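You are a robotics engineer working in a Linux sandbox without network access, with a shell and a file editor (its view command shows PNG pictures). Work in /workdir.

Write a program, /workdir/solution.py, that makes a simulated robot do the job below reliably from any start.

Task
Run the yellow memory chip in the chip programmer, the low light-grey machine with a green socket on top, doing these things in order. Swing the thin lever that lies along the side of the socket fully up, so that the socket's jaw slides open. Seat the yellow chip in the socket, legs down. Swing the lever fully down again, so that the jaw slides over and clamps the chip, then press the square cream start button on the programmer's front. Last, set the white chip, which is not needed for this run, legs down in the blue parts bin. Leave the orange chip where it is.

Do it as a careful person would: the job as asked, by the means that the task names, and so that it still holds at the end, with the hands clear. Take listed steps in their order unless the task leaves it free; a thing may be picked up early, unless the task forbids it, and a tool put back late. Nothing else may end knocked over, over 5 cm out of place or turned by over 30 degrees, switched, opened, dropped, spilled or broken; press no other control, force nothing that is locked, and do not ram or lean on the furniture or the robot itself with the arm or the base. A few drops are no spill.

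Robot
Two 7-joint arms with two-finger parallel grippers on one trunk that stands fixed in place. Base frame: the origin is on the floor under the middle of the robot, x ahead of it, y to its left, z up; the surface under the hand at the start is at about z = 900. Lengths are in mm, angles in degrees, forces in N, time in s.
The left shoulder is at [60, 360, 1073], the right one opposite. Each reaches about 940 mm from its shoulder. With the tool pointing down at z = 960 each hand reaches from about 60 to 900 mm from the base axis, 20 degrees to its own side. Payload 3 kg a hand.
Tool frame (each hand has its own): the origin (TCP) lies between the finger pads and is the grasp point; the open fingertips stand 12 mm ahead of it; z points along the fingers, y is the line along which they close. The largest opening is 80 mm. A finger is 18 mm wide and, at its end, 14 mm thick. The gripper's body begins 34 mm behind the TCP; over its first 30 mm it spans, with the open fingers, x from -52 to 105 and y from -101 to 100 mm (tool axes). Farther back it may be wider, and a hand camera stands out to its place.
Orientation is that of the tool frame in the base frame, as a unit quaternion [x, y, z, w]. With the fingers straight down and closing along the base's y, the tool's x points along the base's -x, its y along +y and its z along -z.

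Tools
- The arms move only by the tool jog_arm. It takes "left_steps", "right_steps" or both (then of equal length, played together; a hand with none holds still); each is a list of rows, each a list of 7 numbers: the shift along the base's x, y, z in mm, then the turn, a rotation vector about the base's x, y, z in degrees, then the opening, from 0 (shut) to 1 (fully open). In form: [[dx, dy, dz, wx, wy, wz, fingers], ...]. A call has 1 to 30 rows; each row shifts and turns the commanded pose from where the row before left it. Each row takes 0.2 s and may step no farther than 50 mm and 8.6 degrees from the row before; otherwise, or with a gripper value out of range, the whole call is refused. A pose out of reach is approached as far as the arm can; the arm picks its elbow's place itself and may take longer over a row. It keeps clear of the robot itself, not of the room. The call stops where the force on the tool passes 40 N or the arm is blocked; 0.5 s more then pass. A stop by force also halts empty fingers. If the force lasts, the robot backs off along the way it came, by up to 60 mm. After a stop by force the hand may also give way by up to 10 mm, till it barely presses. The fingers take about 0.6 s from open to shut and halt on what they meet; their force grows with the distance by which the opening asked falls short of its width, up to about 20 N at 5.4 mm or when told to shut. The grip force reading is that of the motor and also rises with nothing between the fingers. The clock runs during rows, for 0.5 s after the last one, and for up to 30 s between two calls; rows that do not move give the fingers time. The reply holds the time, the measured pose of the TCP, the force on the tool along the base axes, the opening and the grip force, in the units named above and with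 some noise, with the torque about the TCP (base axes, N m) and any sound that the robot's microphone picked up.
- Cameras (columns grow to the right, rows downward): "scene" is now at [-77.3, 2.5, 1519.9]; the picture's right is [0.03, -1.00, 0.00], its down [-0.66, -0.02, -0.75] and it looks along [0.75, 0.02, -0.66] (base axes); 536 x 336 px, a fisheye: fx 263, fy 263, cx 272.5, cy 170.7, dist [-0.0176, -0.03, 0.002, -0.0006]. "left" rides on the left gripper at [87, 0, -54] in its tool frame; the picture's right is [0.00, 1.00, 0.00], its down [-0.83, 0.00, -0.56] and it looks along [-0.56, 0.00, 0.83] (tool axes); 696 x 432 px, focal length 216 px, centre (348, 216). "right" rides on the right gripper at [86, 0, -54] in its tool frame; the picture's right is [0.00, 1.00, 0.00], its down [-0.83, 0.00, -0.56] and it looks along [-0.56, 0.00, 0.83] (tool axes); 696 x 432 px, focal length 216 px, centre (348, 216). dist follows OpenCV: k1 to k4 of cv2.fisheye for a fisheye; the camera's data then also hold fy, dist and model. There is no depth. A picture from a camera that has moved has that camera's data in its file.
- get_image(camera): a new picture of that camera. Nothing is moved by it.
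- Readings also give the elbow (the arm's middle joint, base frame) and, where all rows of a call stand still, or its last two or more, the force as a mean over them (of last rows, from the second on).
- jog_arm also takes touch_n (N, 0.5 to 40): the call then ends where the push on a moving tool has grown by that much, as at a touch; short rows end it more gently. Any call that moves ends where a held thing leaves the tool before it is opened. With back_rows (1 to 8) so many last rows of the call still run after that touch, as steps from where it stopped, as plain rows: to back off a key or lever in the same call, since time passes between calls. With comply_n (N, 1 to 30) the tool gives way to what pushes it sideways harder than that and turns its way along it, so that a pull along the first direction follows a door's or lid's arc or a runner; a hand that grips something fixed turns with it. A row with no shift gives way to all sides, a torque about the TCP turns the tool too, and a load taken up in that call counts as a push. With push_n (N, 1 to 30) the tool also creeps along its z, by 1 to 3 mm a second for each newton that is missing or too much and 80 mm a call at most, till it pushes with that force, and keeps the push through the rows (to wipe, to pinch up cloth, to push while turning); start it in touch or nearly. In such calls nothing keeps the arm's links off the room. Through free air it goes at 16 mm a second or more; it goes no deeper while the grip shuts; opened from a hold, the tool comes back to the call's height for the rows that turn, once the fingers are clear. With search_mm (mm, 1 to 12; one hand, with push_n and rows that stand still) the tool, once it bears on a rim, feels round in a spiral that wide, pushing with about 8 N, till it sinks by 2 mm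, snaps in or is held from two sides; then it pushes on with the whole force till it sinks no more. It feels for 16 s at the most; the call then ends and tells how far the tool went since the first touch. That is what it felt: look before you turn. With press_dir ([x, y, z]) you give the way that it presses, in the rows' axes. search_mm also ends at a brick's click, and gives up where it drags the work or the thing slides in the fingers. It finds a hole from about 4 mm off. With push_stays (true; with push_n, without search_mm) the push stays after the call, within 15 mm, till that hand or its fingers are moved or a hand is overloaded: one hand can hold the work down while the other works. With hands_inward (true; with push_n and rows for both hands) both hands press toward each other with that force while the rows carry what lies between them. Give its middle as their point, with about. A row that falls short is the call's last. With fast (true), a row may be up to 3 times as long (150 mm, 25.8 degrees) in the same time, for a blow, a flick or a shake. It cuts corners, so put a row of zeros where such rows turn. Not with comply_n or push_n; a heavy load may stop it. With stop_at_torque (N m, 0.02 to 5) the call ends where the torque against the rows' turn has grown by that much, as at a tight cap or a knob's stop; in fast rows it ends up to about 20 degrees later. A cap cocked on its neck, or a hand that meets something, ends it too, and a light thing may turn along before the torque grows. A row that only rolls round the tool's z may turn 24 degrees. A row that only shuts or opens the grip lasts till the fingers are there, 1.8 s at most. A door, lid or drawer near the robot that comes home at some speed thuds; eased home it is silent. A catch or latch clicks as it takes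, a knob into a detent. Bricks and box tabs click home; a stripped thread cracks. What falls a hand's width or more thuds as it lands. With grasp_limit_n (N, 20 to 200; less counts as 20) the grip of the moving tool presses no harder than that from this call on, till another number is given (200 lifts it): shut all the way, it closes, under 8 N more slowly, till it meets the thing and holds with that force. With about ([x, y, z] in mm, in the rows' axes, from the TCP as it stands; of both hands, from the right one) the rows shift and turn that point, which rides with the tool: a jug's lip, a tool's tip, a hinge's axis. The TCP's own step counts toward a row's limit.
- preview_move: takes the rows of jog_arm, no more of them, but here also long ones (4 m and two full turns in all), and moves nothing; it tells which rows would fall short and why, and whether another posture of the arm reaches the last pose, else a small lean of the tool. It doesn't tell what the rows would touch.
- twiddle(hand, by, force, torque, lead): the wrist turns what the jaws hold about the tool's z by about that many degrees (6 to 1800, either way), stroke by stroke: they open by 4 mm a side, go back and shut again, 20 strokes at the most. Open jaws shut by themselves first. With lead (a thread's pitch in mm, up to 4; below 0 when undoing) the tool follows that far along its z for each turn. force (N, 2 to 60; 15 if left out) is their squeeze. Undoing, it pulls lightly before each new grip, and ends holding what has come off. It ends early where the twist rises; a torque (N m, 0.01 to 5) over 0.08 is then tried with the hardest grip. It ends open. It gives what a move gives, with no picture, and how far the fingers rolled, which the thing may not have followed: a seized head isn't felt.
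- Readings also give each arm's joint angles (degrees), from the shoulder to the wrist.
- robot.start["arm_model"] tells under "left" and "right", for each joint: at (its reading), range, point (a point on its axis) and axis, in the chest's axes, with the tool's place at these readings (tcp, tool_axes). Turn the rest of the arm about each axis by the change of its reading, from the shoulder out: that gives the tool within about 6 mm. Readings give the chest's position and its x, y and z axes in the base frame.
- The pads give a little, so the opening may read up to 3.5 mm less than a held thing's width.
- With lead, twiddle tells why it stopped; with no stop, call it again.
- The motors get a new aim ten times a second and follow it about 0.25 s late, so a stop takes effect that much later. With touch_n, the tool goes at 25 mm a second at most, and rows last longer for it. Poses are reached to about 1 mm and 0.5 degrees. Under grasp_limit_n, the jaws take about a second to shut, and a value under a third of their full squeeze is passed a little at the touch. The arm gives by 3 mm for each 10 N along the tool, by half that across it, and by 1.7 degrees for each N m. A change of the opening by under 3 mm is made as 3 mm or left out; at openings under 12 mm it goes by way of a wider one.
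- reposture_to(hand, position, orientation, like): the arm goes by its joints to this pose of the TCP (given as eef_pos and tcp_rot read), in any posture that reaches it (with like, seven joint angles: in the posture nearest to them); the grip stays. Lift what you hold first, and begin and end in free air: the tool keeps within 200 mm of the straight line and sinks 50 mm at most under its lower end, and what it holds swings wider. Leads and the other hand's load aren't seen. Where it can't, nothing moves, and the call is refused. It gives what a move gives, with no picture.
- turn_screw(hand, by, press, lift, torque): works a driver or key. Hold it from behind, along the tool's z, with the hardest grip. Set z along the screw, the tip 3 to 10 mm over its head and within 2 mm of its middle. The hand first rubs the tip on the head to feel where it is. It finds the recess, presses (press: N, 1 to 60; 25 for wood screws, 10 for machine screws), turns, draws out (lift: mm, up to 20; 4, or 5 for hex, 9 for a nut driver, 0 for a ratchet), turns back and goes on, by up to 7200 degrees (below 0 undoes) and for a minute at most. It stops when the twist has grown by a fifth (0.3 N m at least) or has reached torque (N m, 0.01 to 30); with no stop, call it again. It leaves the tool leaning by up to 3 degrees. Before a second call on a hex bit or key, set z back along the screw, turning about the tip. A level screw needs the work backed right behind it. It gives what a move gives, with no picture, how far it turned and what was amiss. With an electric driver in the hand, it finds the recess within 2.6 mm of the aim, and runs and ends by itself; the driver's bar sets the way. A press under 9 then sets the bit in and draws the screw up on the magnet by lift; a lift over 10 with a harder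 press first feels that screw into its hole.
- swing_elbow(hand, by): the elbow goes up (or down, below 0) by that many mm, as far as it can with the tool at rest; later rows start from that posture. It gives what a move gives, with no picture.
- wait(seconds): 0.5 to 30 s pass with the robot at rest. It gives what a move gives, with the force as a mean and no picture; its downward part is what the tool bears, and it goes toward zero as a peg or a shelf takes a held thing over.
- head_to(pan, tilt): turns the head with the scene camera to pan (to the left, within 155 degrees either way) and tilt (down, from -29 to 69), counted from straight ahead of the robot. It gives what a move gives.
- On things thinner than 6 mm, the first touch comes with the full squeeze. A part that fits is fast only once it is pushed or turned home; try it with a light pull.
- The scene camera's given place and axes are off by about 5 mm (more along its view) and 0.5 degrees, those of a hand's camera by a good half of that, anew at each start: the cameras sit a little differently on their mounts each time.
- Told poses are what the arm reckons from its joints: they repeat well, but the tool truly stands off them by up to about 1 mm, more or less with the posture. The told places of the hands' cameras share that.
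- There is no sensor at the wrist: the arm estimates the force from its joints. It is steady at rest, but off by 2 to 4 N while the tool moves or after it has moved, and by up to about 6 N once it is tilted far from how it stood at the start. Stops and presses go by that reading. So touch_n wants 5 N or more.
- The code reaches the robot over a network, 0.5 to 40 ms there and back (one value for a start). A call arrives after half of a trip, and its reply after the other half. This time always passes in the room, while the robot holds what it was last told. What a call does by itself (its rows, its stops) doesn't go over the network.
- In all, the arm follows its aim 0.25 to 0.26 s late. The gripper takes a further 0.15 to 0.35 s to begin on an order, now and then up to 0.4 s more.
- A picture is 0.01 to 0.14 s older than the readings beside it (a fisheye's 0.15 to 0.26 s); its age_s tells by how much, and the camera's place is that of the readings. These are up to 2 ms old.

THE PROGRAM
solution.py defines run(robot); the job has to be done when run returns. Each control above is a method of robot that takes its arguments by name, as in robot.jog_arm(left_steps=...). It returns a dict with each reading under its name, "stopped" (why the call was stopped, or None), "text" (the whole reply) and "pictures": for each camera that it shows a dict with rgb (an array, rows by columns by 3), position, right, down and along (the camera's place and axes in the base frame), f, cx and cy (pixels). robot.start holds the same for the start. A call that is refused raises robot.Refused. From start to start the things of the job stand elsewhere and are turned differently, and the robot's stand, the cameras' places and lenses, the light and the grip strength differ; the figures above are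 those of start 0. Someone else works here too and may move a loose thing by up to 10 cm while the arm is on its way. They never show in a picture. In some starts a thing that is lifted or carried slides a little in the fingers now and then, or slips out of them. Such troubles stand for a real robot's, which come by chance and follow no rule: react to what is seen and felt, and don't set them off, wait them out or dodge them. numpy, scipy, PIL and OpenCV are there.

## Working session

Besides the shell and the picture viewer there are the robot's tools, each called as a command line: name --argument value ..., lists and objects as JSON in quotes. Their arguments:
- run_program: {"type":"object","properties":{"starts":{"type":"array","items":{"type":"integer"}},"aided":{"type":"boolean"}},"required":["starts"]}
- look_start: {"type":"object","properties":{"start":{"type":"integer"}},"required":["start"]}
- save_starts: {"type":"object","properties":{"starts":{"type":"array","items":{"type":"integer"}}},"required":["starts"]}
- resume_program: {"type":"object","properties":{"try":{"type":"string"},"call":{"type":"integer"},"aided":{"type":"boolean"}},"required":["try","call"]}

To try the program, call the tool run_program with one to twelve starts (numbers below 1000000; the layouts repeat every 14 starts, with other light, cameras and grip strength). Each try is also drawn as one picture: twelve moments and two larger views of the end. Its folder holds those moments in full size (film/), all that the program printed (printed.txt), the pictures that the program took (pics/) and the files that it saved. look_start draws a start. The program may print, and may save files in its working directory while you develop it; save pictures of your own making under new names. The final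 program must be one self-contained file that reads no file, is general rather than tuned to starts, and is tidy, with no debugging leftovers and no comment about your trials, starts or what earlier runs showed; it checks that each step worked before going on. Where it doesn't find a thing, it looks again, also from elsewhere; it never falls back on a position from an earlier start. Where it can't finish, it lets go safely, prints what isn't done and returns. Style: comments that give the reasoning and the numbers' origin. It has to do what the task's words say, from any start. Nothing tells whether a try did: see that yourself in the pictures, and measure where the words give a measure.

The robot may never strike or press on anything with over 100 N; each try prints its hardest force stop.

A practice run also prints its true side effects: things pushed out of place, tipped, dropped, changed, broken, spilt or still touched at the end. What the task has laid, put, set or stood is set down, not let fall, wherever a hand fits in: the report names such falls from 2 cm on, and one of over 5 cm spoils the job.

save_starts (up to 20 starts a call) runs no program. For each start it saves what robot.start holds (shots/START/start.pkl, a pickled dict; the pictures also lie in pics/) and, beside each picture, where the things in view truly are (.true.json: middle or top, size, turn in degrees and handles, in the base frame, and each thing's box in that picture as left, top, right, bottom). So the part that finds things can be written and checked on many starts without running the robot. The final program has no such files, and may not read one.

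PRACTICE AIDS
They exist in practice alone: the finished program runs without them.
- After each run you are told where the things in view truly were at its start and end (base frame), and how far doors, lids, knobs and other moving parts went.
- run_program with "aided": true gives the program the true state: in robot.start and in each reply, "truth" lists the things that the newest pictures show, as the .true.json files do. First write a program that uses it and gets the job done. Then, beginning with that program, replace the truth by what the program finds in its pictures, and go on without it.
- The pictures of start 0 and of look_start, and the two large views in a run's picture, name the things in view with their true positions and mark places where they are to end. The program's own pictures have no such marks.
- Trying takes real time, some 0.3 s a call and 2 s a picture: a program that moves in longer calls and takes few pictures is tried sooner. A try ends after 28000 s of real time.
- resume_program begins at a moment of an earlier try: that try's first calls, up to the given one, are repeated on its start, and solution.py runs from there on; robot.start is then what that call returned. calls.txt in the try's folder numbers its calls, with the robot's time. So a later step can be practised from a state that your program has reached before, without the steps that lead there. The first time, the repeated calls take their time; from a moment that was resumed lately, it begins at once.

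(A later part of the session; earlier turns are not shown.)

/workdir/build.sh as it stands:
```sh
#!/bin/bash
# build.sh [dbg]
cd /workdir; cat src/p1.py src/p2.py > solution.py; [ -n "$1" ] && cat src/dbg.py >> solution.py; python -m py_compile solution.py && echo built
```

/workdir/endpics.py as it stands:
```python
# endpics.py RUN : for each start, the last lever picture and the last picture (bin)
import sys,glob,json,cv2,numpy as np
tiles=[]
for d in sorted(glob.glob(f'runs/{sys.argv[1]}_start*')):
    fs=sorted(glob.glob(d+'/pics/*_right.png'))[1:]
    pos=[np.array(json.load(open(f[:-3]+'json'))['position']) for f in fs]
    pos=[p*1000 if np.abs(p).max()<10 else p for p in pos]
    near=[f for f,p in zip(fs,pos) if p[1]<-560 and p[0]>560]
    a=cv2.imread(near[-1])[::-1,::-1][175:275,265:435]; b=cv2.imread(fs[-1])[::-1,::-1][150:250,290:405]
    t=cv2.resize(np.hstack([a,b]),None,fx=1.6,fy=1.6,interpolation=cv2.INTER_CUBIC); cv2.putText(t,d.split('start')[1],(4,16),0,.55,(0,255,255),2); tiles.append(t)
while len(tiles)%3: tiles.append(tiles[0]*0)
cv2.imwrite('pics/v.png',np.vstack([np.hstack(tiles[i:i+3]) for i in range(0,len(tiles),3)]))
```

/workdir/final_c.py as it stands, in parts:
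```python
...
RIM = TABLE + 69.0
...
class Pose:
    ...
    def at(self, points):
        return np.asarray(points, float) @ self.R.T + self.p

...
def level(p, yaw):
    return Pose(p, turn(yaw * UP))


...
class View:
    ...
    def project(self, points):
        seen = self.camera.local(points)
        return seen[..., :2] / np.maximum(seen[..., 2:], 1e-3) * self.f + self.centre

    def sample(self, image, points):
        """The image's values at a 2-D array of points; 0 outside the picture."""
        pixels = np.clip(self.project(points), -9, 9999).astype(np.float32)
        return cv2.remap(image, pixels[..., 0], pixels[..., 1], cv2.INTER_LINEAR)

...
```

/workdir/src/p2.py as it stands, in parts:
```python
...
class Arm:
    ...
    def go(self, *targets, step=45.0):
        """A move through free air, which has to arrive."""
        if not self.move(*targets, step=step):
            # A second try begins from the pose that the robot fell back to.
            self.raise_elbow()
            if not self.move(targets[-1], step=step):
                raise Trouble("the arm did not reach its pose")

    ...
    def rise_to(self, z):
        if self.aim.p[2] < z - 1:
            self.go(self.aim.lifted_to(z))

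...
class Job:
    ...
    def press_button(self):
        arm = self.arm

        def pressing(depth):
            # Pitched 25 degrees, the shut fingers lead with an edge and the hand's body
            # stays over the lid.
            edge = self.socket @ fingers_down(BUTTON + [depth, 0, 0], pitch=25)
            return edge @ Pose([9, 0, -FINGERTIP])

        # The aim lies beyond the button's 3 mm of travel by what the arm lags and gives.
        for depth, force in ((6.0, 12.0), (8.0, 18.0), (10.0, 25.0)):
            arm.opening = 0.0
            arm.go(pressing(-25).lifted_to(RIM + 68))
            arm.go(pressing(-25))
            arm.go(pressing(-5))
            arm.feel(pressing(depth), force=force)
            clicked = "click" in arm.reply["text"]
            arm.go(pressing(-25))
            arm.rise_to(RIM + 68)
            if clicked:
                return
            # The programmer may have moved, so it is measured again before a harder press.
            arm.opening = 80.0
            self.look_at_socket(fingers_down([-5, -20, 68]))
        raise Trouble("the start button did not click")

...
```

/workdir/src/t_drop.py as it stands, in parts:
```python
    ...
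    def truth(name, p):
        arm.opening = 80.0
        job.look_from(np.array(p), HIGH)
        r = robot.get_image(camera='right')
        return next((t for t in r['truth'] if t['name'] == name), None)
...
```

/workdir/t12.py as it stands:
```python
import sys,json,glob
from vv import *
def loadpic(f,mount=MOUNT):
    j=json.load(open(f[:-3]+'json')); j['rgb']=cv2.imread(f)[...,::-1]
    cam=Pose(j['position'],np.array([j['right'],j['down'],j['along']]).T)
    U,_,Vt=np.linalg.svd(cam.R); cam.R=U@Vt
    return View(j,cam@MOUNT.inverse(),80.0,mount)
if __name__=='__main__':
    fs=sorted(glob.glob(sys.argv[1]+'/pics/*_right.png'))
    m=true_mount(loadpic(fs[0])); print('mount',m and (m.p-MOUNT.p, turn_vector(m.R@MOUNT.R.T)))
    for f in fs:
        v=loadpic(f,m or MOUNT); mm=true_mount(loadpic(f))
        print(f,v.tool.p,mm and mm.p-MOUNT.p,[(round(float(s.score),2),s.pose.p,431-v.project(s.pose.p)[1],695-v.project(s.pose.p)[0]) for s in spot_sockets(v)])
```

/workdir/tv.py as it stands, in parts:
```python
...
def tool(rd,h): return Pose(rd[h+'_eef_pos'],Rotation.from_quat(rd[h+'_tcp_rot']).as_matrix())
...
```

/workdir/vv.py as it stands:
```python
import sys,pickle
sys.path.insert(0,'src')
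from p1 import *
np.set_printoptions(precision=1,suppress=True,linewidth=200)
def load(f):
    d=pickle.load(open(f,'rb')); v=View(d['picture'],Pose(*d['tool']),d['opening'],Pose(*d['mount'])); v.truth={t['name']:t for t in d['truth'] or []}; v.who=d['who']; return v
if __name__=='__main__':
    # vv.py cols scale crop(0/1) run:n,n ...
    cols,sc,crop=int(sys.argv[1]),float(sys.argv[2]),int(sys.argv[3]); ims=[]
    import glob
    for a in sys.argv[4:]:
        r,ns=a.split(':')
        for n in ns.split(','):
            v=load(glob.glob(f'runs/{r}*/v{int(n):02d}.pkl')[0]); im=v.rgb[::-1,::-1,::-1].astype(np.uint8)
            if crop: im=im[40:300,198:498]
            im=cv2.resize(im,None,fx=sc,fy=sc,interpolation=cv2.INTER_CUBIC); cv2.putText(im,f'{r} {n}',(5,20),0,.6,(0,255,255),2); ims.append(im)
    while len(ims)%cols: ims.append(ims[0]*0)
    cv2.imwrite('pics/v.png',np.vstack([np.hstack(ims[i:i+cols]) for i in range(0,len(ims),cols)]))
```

```bash
cd /workdir && for d in runs/026_start*; do printf "%s:[%s] " ${d##*start} "$(head -c 100 $d/printed.txt)"; done; echo; python endpics.py 026 && cp pics/v.png pics/e026.png && cat > disp.py <<'EOF'
# disp.py RUN... : the programmer's display in the best picture after the press
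import sys,glob
from t12 import *
tiles=[]
for r in sys.argv[1:]:
  for d in sorted(glob.glob(f'runs/{r}_start*')):
    fs=sorted(glob.glob(d+'/pics/*_right.png'))[1:]; vs=[loadpic(f) for f in fs]
    near=[i for i,v in enumerate(vs) if v.camera.p[1]<-560 and v.camera.p[0]>560]
    if not near: continue
    S=level([707,-707,969] if vs[near[-1]].tool.p[0]<708 else [743,-671,969],-45)
    ys,zs=np.meshgrid(np.arange(95,-95,-0.7),np.arange(5,-75,-0.7)); G=S.at(np.stack([np.full_like(ys,-77),ys,zs],-1))
    best=None
    for v in vs[near[-1]+1:]:
        c=v.sample(v.clear,G[25:85,20:170]).mean(); a=np.linalg.norm(v.project(G[50,20])-v.project(G[50,170]))
        if best is None or c*c*c*a>best[0]: best=(c*c*c*a,v)
    t=best[1].sample(best[1].rgb,G)[...,::-1].astype(np.uint8).copy(); cv2.putText(t,d.split('start')[1],(4,16),0,.55,(0,255,255),2); tiles.append(t)
while len(tiles)%4: tiles.append(tiles[0]*0)
cv2.imwrite('pics/d.png',np.vstack([np.hstack(tiles[i:i+4]) for i in range(0,len(tiles),4)]))
EOF
python disp.py 026
```

```text
16447:[] 20001:[] 21122:[] 22243:[] 23364:[] 24485:[] 25606:[] 26727:[] 27848:[] 28969:[] 30090:[] 31211:[] 
```

View /workdir/pics/e026.png

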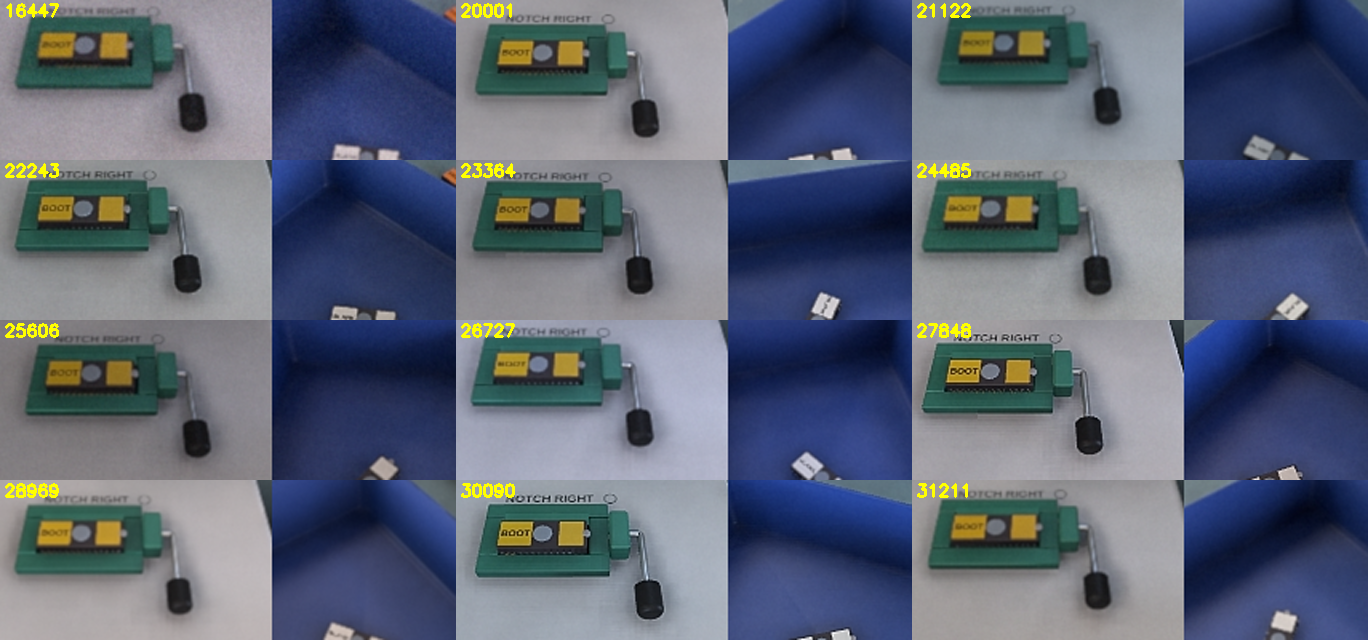

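View /workdir/pics/d.png

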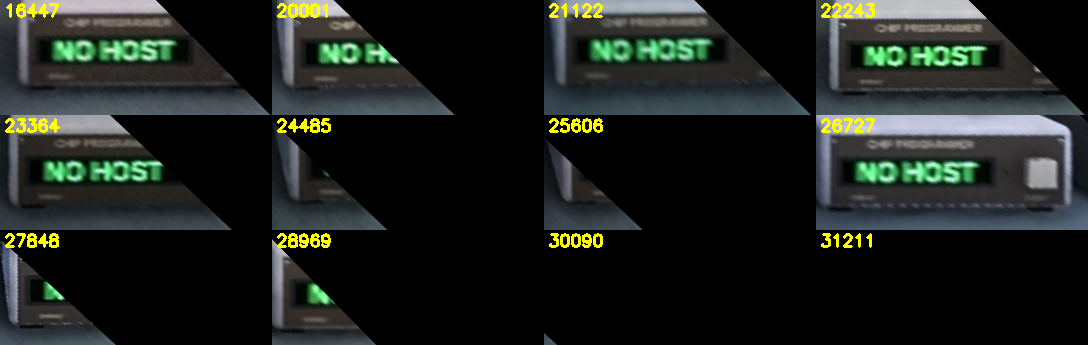

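```bash
cd /workdir && sed -n 72,95p runs/026_start28969/calls.txt | paste -sd'|'; cat > solution.py <<'EOF'
def run(robot):
    print(robot.start["text"])
    import numpy as np
    p = np.array(robot.start["right_eef_pos"])
    r = robot.jog_arm(right_steps=[[-14, 14, 0, 0, 0, 0, 0]] * 3)
    r = robot.jog_arm(right_steps=[[-10, 10, 25, 0, 0, 0, 1]] * 2)
    robot.wait(seconds=0.5)
    robot.get_image(camera="right")
EOF
```

```text
72 100.5 s jog_arm|73 101.5 s wait|74 101.5 s get_image|75 102.8 s jog_arm|76 103.7 s jog_arm|77 106.8 s jog_arm|78 107.5 s jog_arm|79 108.7 s jog_arm|80 109.8 s wait|81 109.8 s get_image|82 111.7 s jog_arm|83 112.9 s jog_arm|84 113.6 s jog_arm|85 116.3 s jog_arm|86 117.0 s jog_arm|87 118.2 s jog_arm|88 119.3 s jog_arm|89 123.0 s jog_arm|90 124.0 s wait|91 124.0 s get_image|92 130.0 s jog_arm|93 131.0 s wait|94 131.1 s get_image|95 133.8 s jog_arm
```

resume_program --try "runs/026_start28969" --call 85 --aided true

```text
start 28969: the program ran to its end; ended at 120 s after 4 calls; force stops 0; side effects: none; picture: runs/027_start28969/film.png
truly, at the start (base frame, mm): socket lever middle [696.0, -682.0, 972.0], turned to 85.0 degrees (shut 0.0, open 85.0); boot memory chip middle [354.0, -283.0, 905.0], turned -135.0 degrees; chip socket top [743.0, -671.0, 964.0], turned -135.0 degrees; chip programmer start button middle [645.0, -664.0, 933.0], slid to -0.0 (shut 0.0, open 3.0); blank memory chip middle [658.0, 21.0, 905.0], turned -45.0 degrees; parts bin top [617.0, -164.0, 904.0], turned -126.0 degrees; circuit board middle [209.0, -802.0, 905.0], turned -135.0 degrees; rechargeable cell middle [261.0, -692.0, 907.0], turned -135.0 degrees; rechargeable cell middle [288.0, -718.0, 907.0], turned -135.0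 degrees; air nozzle middle [308.0, -781.0, 913.0], turned -135.0 degrees; air nozzle middle [343.0, -746.0, 913.0], turned -135.0 degrees; ultrasonic bath start button middle [313.0, -905.0, 933.0], slid to -0.0 (shut 0.0, open 3.0); flux brush middle [283.0, -877.0, 905.0], turned -135.0 degrees; sponge middle [110.0, -951.0, 916.0]; bath cup middle [418.0, -926.0, 1001.0], turned -45.0 degrees; ultrasonic bath middle [418.0, -926.0, 954.0], turned -45.0 degrees
truly, at the end (base frame, mm): socket lever middle [696.0, -684.0, 972.0], turned to 84.9 degrees (shut 0.0, open 85.0); boot memory chip middle [741.0, -672.0, 969.0], turned -134.0 degrees; chip socket top [743.0, -673.0, 964.0], turned -134.0 degrees; chip programmer start button middle [645.0, -667.0, 933.0], slid to -0.0 (shut 0.0, open 3.0); blank memory chip middle [658.0, 21.0, 905.0], turned -45.0 degrees; parts bin top [617.0, -164.0, 904.0], turned -126.0 degrees; chip programmer middle [754.0, -683.0, 937.0], turned -44.0 degrees; cell charger start button middle [525.0, -806.0, 933.0], slid to -0.0 (shut 0.0, open 3.0); cell charger middle [605.0, -816.0, 934.0], turned -45.0 degrees; chip eraser start button middle [755.0, -463.0, 933.0], slid to -0.0 (shut 0.0, open 3.0); test memory chip middle [619.0, -343.0, 905.0], turned -135.0 degrees; eraser drawer middle [840.0, -465.0, 973.0], slid to 0.0 (shut 0.0, open 115.0); chip eraser middle [870.0, -495.0, 967.0], turned -45.0 degrees; chip programmer cord middle [834.0, -776.0, 931.0]; cell charger cord middle [685.0, -908.0, 929.0]; chip programmer plug middle [861.0, -790.0, 1030.0], turned -135.0 degrees
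truly, parts that move: socket lever turns from 0 (shut) to 85 (open) degrees: 85 at the start, -0 to 85 on the way, 84.9 at the end; chip programmer start button slides from 0 (shut) to 3 (open) mm: -0 at the start, -0 to 2.6 on the way, -0 at the end; ultrasonic bath start button slides from 0 (shut) to 3 (open) mm: -0 at the start, -0 to -0 on the way, -0 at the end; socket jaw slides from 0 (shut) to 4 (open) mm: 4.3 at the start, 0 to 4.3 on the way, 4.3 at the end; chip eraser start button slides from 0 (shut) to 3 (open) mm: -0 at the start, -0 to -0 on the way, -0 at the end; eraser drawer slides from 0 (shut) to 115 (open) mm: 0 at the start, 0 to 0 on the way, 0 at the end; cell charger start button slides from 0 (shut) to 3 (open) mm: -0 at the start, -0 to -0 on the way, -0 at the end
time: 116.3
left_eef_pos: [539.1, 339.7, 1200.3]
left_tcp_rot: [0.0, 1.0, 0.0, 0.001]
left_ft_force: [-2.2, -1.1, -1.1]
left_torque: [0.16, -0.29, -0.09]
left_grip_width: 80.0
left_gripper_force: 0.1
left_joint angles: [15.0, -15.1, -11.1, 115.8, -2.9, 79.0, 4.9]
left_elbow: [60.1, 376.0, 1399.0]
right_eef_pos: [636.1, -657.0, 941.3]
right_tcp_rot: [0.373, 0.903, -0.081, 0.199]
right_ft_force: [-4.8, 4.7, -0.3]
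right_torque: [-0.2, -0.24, -0.02]
right_grip_width: 0.0
right_gripper_force: 17.3
right_joint angles: [-4.6, 20.6, -22.5, 122.3, -2.4, 15.2, 22.8]
right_elbow: [239.1, -406.0, 1342.0]
right joints allow a turn about the tool's z of: [140.0, -260.0]
chest position: [-0.1, 0.0, 1073.0]
chest axes: [[1.0, 0.0, 0.0001], [0.0, 1.0, -0.0001], [-0.0001, 0.0001, 1.0]]
head pan, tilt: [-14.0, 45.8]
heard: click
```

```bash
cd /workdir && cp final_c.py solution.py && f=$(ls runs/027_start28969/pics/*_right.png | tail -1) && python -c "
import cv2;cv2.imwrite('pics/v.png',cv2.imread('$f')[::-1,::-1])"; grep -h "press_button" runs/020_start*/log.txt runs/024_start1*/log.txt | grep -i click | cut -c1-210
```

```text
  m t115.5 press_button<_press [-86.4 -63.4 -29.3] err [-0.9  2.1 -0.3] 0.2 F [-2.5  5.1  0. ] w 0.0 j7 15/17 J4,22,-31  ['heard: click']
  m t115.3 press_button<_press [-86.7 -62.9 -28.9] err [-0.8  2.7  0. ] 0.5 F [-4.3  2.5 -0.5] w 0.0 j7 20/17 J-2,21,-25  ['heard: click']
  m t109.8 press_button<_press [-85.9 -64.  -28.8] err [-1.1  1.4  0.2] 0.4 F [-3.6  5.1 -0.1] w 0.0 j7 16/17 J2,22,-28  ['heard: click']
  m t117.7 press_button<_press [-85.8 -64.  -30.3] err [-0.9  1.3 -1.4] 0.4 F [-3.3  3.  -0.8] w 0.0 j7 6/18 J14,25,-40  ['heard: click']
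  m t114.9 press_button<_press [-84.9 -64.5 -30.2] err [-0.8  0.3 -1.2] 0.3 F [-3.5  2.7  0. ] w 0.0 j7 19/16 J-4,21,-24  ['heard: click']
  m t114.6 press_button<_press [-87.  -64.6 -29.5] err [-2.3  1.7 -0.6] 0.2 F [-5.6  4.3 -2.2] w 0.0 j7 14/17 J6,23,-32  ['heard: click']
  m t164.8 _deaf<press_button<_press [-83.1 -63.8 -30.1] err [-0.3  0.9 -1.1] 0.1 F [-2.6  3.  -0.3] w 0.0 j7 10/13 J-4,20,-27  ['heard: click']
  m t162.2 _deaf<press_button<_press [-83.1 -64.2 -30.5] err [-0.6  0.7 -1.6] 0.4 F [-7.3  5.2  0.6] w 0.0 j7 12/13 J-6,20,-25  ['heard: click']
```

View /workdir/pics/v.png

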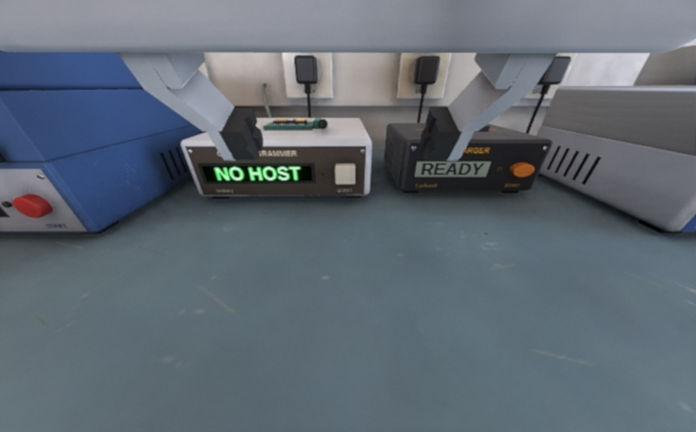

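```bash
cd /workdir && cat > solution.py <<'EOF'
import numpy as np
def run(robot):
    u = np.array([1, -1, 0]) / 2 ** .5; v = np.array([1, 1, 0]) / 2 ** .5
    p0 = np.array(robot.start["right_eef_pos"])
    for k in range(15):
        r = robot.jog_arm(right_steps=[[*map(float, u), 0, 0, 0, 0]])
        w = robot.wait(seconds=0.5)
        t = {x["name"]: x for x in robot.get_image(camera="right")["truth"]}
        b = t.get("chip programmer start button", {}); m = t.get("chip programmer", {})
        F = np.array(w["right_ft_force"])
        print(k + 1, "went %.1f" % ((np.array(w["right_eef_pos"]) - p0) @ u), "F %.1f %.1f %.1f" % (F @ u, F @ v, F[2]), b.get("now"), b.get("centre"), m.get("centre"), m.get("yaw"), "click" in r["text"] + w["text"])
EOF
```

```text
(no output)
```

resume_program --try "runs/026_start28969" --call 84 --aided true

```text
start 28969: the program ran to its end; ended at 141 s after 45 calls; force stops 0; side effects: chip programmer start is still touched; picture: runs/028_start28969/film.png
truly, at the start (base frame, mm): socket lever middle [696.0, -682.0, 972.0], turned to 85.0 degrees (shut 0.0, open 85.0); boot memory chip middle [354.0, -283.0, 905.0], turned -135.0 degrees; chip socket top [743.0, -671.0, 964.0], turned -135.0 degrees; chip programmer start button middle [645.0, -664.0, 933.0], slid to -0.0 (shut 0.0, open 3.0); blank memory chip middle [658.0, 21.0, 905.0], turned -45.0 degrees; parts bin top [617.0, -164.0, 904.0], turned -126.0 degrees; circuit board middle [209.0, -802.0, 905.0], turned -135.0 degrees; rechargeable cell middle [261.0, -692.0, 907.0], turned -135.0 degrees; rechargeable cell middle [288.0, -718.0, 907.0], turned -135.0 degrees; air nozzle middle [308.0, -781.0, 913.0], turned -135.0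 degrees; air nozzle middle [343.0, -746.0, 913.0], turned -135.0 degrees; ultrasonic bath start button middle [313.0, -905.0, 933.0], slid to -0.0 (shut 0.0, open 3.0); flux brush middle [283.0, -877.0, 905.0], turned -135.0 degrees; sponge middle [110.0, -951.0, 916.0]; bath cup middle [418.0, -926.0, 1001.0], turned -45.0 degrees; ultrasonic bath middle [418.0, -926.0, 954.0], turned -45.0 degrees
truly, at the end (base frame, mm): socket lever middle [698.0, -688.0, 972.0], turned to 84.6 degrees (shut 0.0, open 85.0); boot memory chip middle [743.0, -674.0, 969.0], turned -133.0 degrees; blank memory chip middle [658.0, 21.0, 905.0], turned -45.0 degrees; parts bin top [617.0, -164.0, 904.0], turned -126.0 degrees; chip programmer middle [755.0, -686.0, 937.0], turned -43.0 degrees; cell charger middle [605.0, -816.0, 934.0], turned -45.0 degrees; cell charger start button middle [525.0, -806.0, 933.0], slid to -0.0 (shut 0.0, open 3.0); chip eraser start button middle [755.0, -463.0, 933.0], slid to -0.0 (shut 0.0, open 3.0); cell charger cord middle [685.0, -908.0, 929.0]; eraser drawer middle [840.0, -465.0, 973.0], slid to 0.0 (shut 0.0, open 115.0); chip eraser middle [870.0, -495.0, 967.0], turned -45.0 degrees; test memory chip middle [619.0, -343.0, 905.0], turned -135.0 degrees; ultrasonic bath middle [418.0, -926.0, 954.0], turned -45.0 degrees; bath cup middle [418.0, -926.0, 1001.0], turned -45.0 degrees; chip eraser plug middle [1013.0, -638.0, 1030.0], turned -135.0 degrees; ultrasonic bath cord middle [527.0, -1050.0, 926.0]
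truly, parts that move: socket lever turns from 0 (shut) to 85 (open) degrees: 85 at the start, -0 to 85 on the way, 84.6 at the end; chip programmer start button slides from 0 (shut) to 3 (open) mm: -0 at the start, -0 to -0 on the way, -0 at the end; ultrasonic bath start button slides from 0 (shut) to 3 (open) mm: -0 at the start, -0 to -0 on the way, -0 at the end; socket jaw slides from 0 (shut) to 4 (open) mm: 4.3 at the start, 0 to 4.3 on the way, 4.3 at the end; chip eraser start button slides from 0 (shut) to 3 (open) mm: -0 at the start, -0 to -0 on the way, -0 at the end; eraser drawer slides from 0 (shut) to 115 (open) mm: 0 at the start, 0 to 0 on the way, 0 at the end; cell charger start button slides from 0 (shut) to 3 (open) mm: -0 at the start, -0 to -0 on the way, -0 at the end
1 went 1.3 F -1.8 -0.3 -0.5 None None [753.0, -682.0, 937.0] -45.0 False
2 went 1.3 F -1.9 -0.2 -0.4 None None [753.0, -682.0, 937.0] -45.0 False
3 went 3.2 F -1.5 -0.4 -1.0 None None [753.0, -682.0, 937.0] -45.0 False
4 went 4.3 F -1.3 -0.6 -0.8 None None [753.0, -682.0, 937.0] -45.0 False
5 went 4.5 F -2.2 -0.1 -0.5 None None [753.0, -682.0, 937.0] -45.0 False
6 went 5.2 F -5.1 -0.0 -0.9 None None [753.0, -682.0, 937.0] -45.0 False
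7 went 5.7 F -5.2 0.0 -1.1 None None [753.0, -682.0, 937.0] -45.0 False
8 went 6.2 F -5.5 0.3 -0.9 None None [753.0, -682.0, 937.0] -45.0 False
9 went 7.3 F -6.8 0.3 -1.1 None None [753.0, -682.0, 937.0] -45.0 True
10 went 8.6 F -6.4 0.6 -0.9 None None [754.0, -683.0, 937.0] -44.0 False
11 went 9.7 F -6.1 0.4 -0.5 None None [754.0, -684.0, 937.0] -44.0 False
12 went 10.5 F -6.2 -0.0 -0.3 None None [754.0, -684.0, 937.0] -44.0 False
13 went 11.2 F -6.5 0.0 -0.4 None None [754.0, -684.0, 937.0] -44.0 False
14 went 12.6 F -6.3 -0.4 -0.6 None None [755.0, -685.0, 937.0] -43.0 False
15 went 13.5 F -6.2 -0.5 -0.6 None None [755.0, -686.0, 937.0] -43.0 False
```

```bash
cd /workdir && python - <<'EOF'
from vv import *
print(load('runs/022_start0/v17.pkl').truth['chip programmer start button'])
EOF
cat > solution.py <<'EOF'
import numpy as np
def run(robot):
    u = np.array([1, -1, 0]) / 2 ** .5; v = np.array([1, 1, 0]) / 2 ** .5
    robot.jog_arm(right_steps=[[0, 0, 6, 0, 0, 0, 0]])
    p0 = np.array(robot.start["right_eef_pos"])
    for k in range(14):
        r = robot.jog_arm(right_steps=[[*map(float, u[:2]), -0.7, 0, 0, 0, 0]])
        w = robot.wait(seconds=0.5)
        t = {x["name"]: x for x in robot.get_image(camera="right")["truth"]}
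        m = t.get("chip programmer", {}); d = np.array(w["right_eef_pos"]) - p0
        F = np.array(w["right_ft_force"])
        print(k + 1, "went %.1f z %.1f" % (d @ u, d[2]), "F %.1f %.1f %.1f" % (F @ u, F @ v, F[2]), m.get("centre"), m.get("yaw"), "click" in r["text"] + w["text"])
    robot.jog_arm(right_steps=[[-14, 14, 0, 0, 0, 0, 0]] * 3)
    robot.jog_arm(right_steps=[[-10, 10, 25, 0, 0, 0, 1]] * 2)
    robot.get_image(camera="right")
EOF
```

```text
{'name': 'chip programmer start button', 'centre': [644.0, -667.0, 933.0], 'handles': [[642.0, -664.0, 933.0]], 'moves': 'slides', 'axis': [0.72, -0.7, 0.0], 'now': -0.0, 'shut_open': [0.0, 3.0]}
```

resume_program --try "runs/026_start28969" --call 84 --aided true

```text
start 28969: the program ran to its end; ended at 142 s after 46 calls; force stops 0; side effects: none; picture: runs/029_start28969/film.png
truly, at the start (base frame, mm): socket lever middle [696.0, -682.0, 972.0], turned to 85.0 degrees (shut 0.0, open 85.0); boot memory chip middle [354.0, -283.0, 905.0], turned -135.0 degrees; chip socket top [743.0, -671.0, 964.0], turned -135.0 degrees; chip programmer start button middle [645.0, -664.0, 933.0], slid to -0.0 (shut 0.0, open 3.0); blank memory chip middle [658.0, 21.0, 905.0], turned -45.0 degrees; parts bin top [617.0, -164.0, 904.0], turned -126.0 degrees; circuit board middle [209.0, -802.0, 905.0], turned -135.0 degrees; rechargeable cell middle [261.0, -692.0, 907.0], turned -135.0 degrees; rechargeable cell middle [288.0, -718.0, 907.0], turned -135.0 degrees; air nozzle middle [308.0, -781.0, 913.0], turned -135.0 degrees; air nozzle middle [343.0, -746.0, 913.0], turned -135.0 degrees; ultrasonic bath start button middle [313.0, -905.0, 933.0], slid to -0.0 (shut 0.0, open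 3.0); flux brush middle [283.0, -877.0, 905.0], turned -135.0 degrees; sponge middle [110.0, -951.0, 916.0]; bath cup middle [418.0, -926.0, 1001.0], turned -45.0 degrees; ultrasonic bath middle [418.0, -926.0, 954.0], turned -45.0 degrees
truly, at the end (base frame, mm): socket lever middle [697.0, -687.0, 972.0], turned to 84.6 degrees (shut 0.0, open 85.0); boot memory chip middle [742.0, -673.0, 969.0], turned -133.0 degrees; chip socket top [744.0, -675.0, 964.0], turned -133.0 degrees; chip programmer start button middle [646.0, -670.0, 933.0], slid to -0.0 (shut 0.0, open 3.0); blank memory chip middle [658.0, 21.0, 905.0], turned -45.0 degrees; parts bin top [617.0, -164.0, 904.0], turned -126.0 degrees; chip programmer middle [755.0, -685.0, 937.0], turned -43.0 degrees; cell charger start button middle [525.0, -806.0, 933.0], slid to -0.0 (shut 0.0, open 3.0); cell charger middle [605.0, -816.0, 934.0], turned -45.0 degrees; chip eraser start button middle [755.0, -463.0, 933.0], slid to -0.0 (shut 0.0, open 3.0); eraser drawer middle [840.0, -465.0, 973.0], slid to 0.0 (shut 0.0, open 115.0); chip eraser middle [870.0, -495.0, 967.0], turned -45.0 degrees; chip programmer cord middle [835.0, -776.0, 931.0]; cell charger cord middle [685.0, -908.0, 929.0]; chip programmer plug middle [861.0, -790.0, 1030.0], turned -135.0 degrees; programmer data cord middle [895.0, -727.0, 955.0]
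truly, parts that move: socket lever turns from 0 (shut) to 85 (open) degrees: 85 at the start, 84.6 to 85 on the way, 84.6 at the end; chip programmer start button slides from 0 (shut) to 3 (open) mm: -0 at the start, -0 to 0.9 on the way, -0 at the end; ultrasonic bath start button slides from 0 (shut) to 3 (open) mm: -0 at the start, -0 to -0 on the way, -0 at the end; cell charger start button slides from 0 (shut) to 3 (open) mm: -0 at the start, -0 to -0 on the way, -0 at the end; eraser drawer slides from 0 (shut) to 115 (open) mm: 0 at the start, 0 to 0 on the way, 0 at the end; resistance tester start button slides from 0 (shut) to 3 (open) mm: -0 at the start, -0 to -0 on the way, -0 at the end; chip eraser start button slides from 0 (shut) to 3 (open) mm: -0 at the start, -0 to -0 on the way, -0 at the end
1 went 1.3 z 5.8 F -1.6 0.3 0.2 [753.0, -682.0, 937.0] -45.0 False
2 went 2.3 z 4.8 F -1.1 0.7 0.6 [753.0, -682.0, 937.0] -45.0 False
3 went 2.5 z 4.6 F -1.1 1.0 0.3 [753.0, -682.0, 937.0] -45.0 False
4 went 3.6 z 3.9 F -1.3 1.0 0.7 [753.0, -682.0, 937.0] -45.0 False
5 went 4.6 z 3.0 F -3.0 1.6 0.7 [753.0, -682.0, 937.0] -45.0 False
6 went 5.4 z 2.5 F -3.9 1.6 1.4 [753.0, -682.0, 937.0] -45.0 False
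7 went 5.4 z 2.5 F -4.0 1.7 1.5 [753.0, -682.0, 937.0] -45.0 False
8 went 6.6 z 1.5 F -4.9 1.3 1.0 [753.0, -682.0, 937.0] -45.0 True
9 went 8.2 z 1.0 F -5.0 1.1 0.8 [753.0, -683.0, 937.0] -44.0 False
10 went 8.6 z 0.2 F -5.5 0.7 1.0 [754.0, -683.0, 937.0] -44.0 False
11 went 9.6 z -0.9 F -6.0 0.8 1.1 [754.0, -684.0, 937.0] -44.0 False
12 went 10.3 z -1.7 F -5.7 0.9 1.2 [754.0, -684.0, 937.0] -44.0 False
13 went 10.9 z -2.0 F -5.9 0.5 1.0 [754.0, -684.0, 937.0] -44.0 False
14 went 12.3 z -3.0 F -6.2 0.2 0.6 [755.0, -685.0, 937.0] -43.0 False
```

```bash
cd /workdir && cp final_c.py solution.py && python - <<'EOF'
import cv2,glob,numpy as np
fs=sorted(glob.glob('runs/029_start28969/pics/*_right.png')); g=sorted(glob.glob('runs/028_start28969/pics/*_right.png'))
print(len(fs),len(g))
ims=[cv2.putText(cv2.imread(f)[::-1,::-1][40:260,120:560].copy(),f[5:8]+' '+f[-13:-10],(5,20),0,.6,(0,255,255),2) for f in (fs[-15],fs[-9],fs[-8],fs[-1],g[-8],g[-1])]
cv2.imwrite('pics/v.png',np.vstack([np.hstack(ims[:3]),np.hstack(ims[3:])]))
EOF
```

```text
15 15
```

View /workdir/pics/v.png

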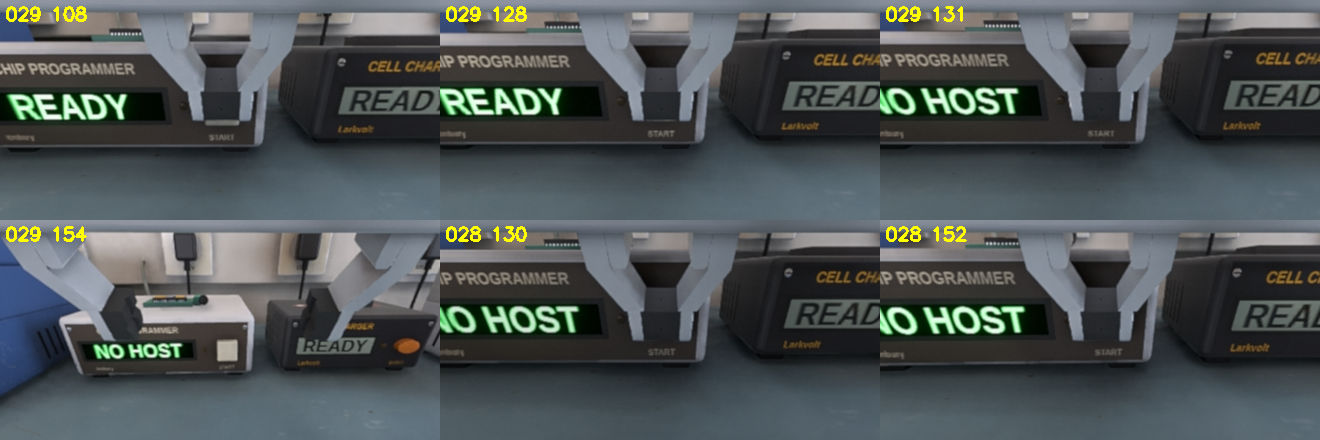

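```bash
cd /workdir && python - <<'EOF'
s=open('src/p2.py').read()
def rep(a,b):
    global s
    assert s.count(a)==1,a
    s=s.replace(a,b)
rep('''            clicked = "click" in arm.reply["text"]
            arm.go(pressing(-25))
            arm.rise_to(RIM + 68)
            if clicked:
                return
''','''            heard = arm.reply["text"]
            arm.go(pressing(-25))
            heard += arm.reply["text"]   # a click between two calls is told with the later one
            arm.rise_to(RIM + 68)
            if "click" in heard:
                return
''')
open('src/p2.py','w').write(s)
EOF
./build.sh && awk 'length>100' solution.py; cp solution.py final_d.py; grep -n -i "open(\|pickle\|truth\|trial\|earlier run\|debug\|practice" solution.py; python - <<'EOF'
import ast,re
src=open('/workdir/solution.py').read(); t=ast.parse(src)
names=[n.name for n in ast.walk(t) if isinstance(n,(ast.FunctionDef,ast.ClassDef))]+[x.id for n in t.body if isinstance(n,ast.Assign) for tg in n.targets for x in ast.walk(tg) if isinstance(x,ast.Name)]
print('unused:',[n for n in names if len(re.findall(r'\b'+n+r'\b',src))<2 and not n.startswith('__')])
EOF
```

```text
built
unused: []
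```

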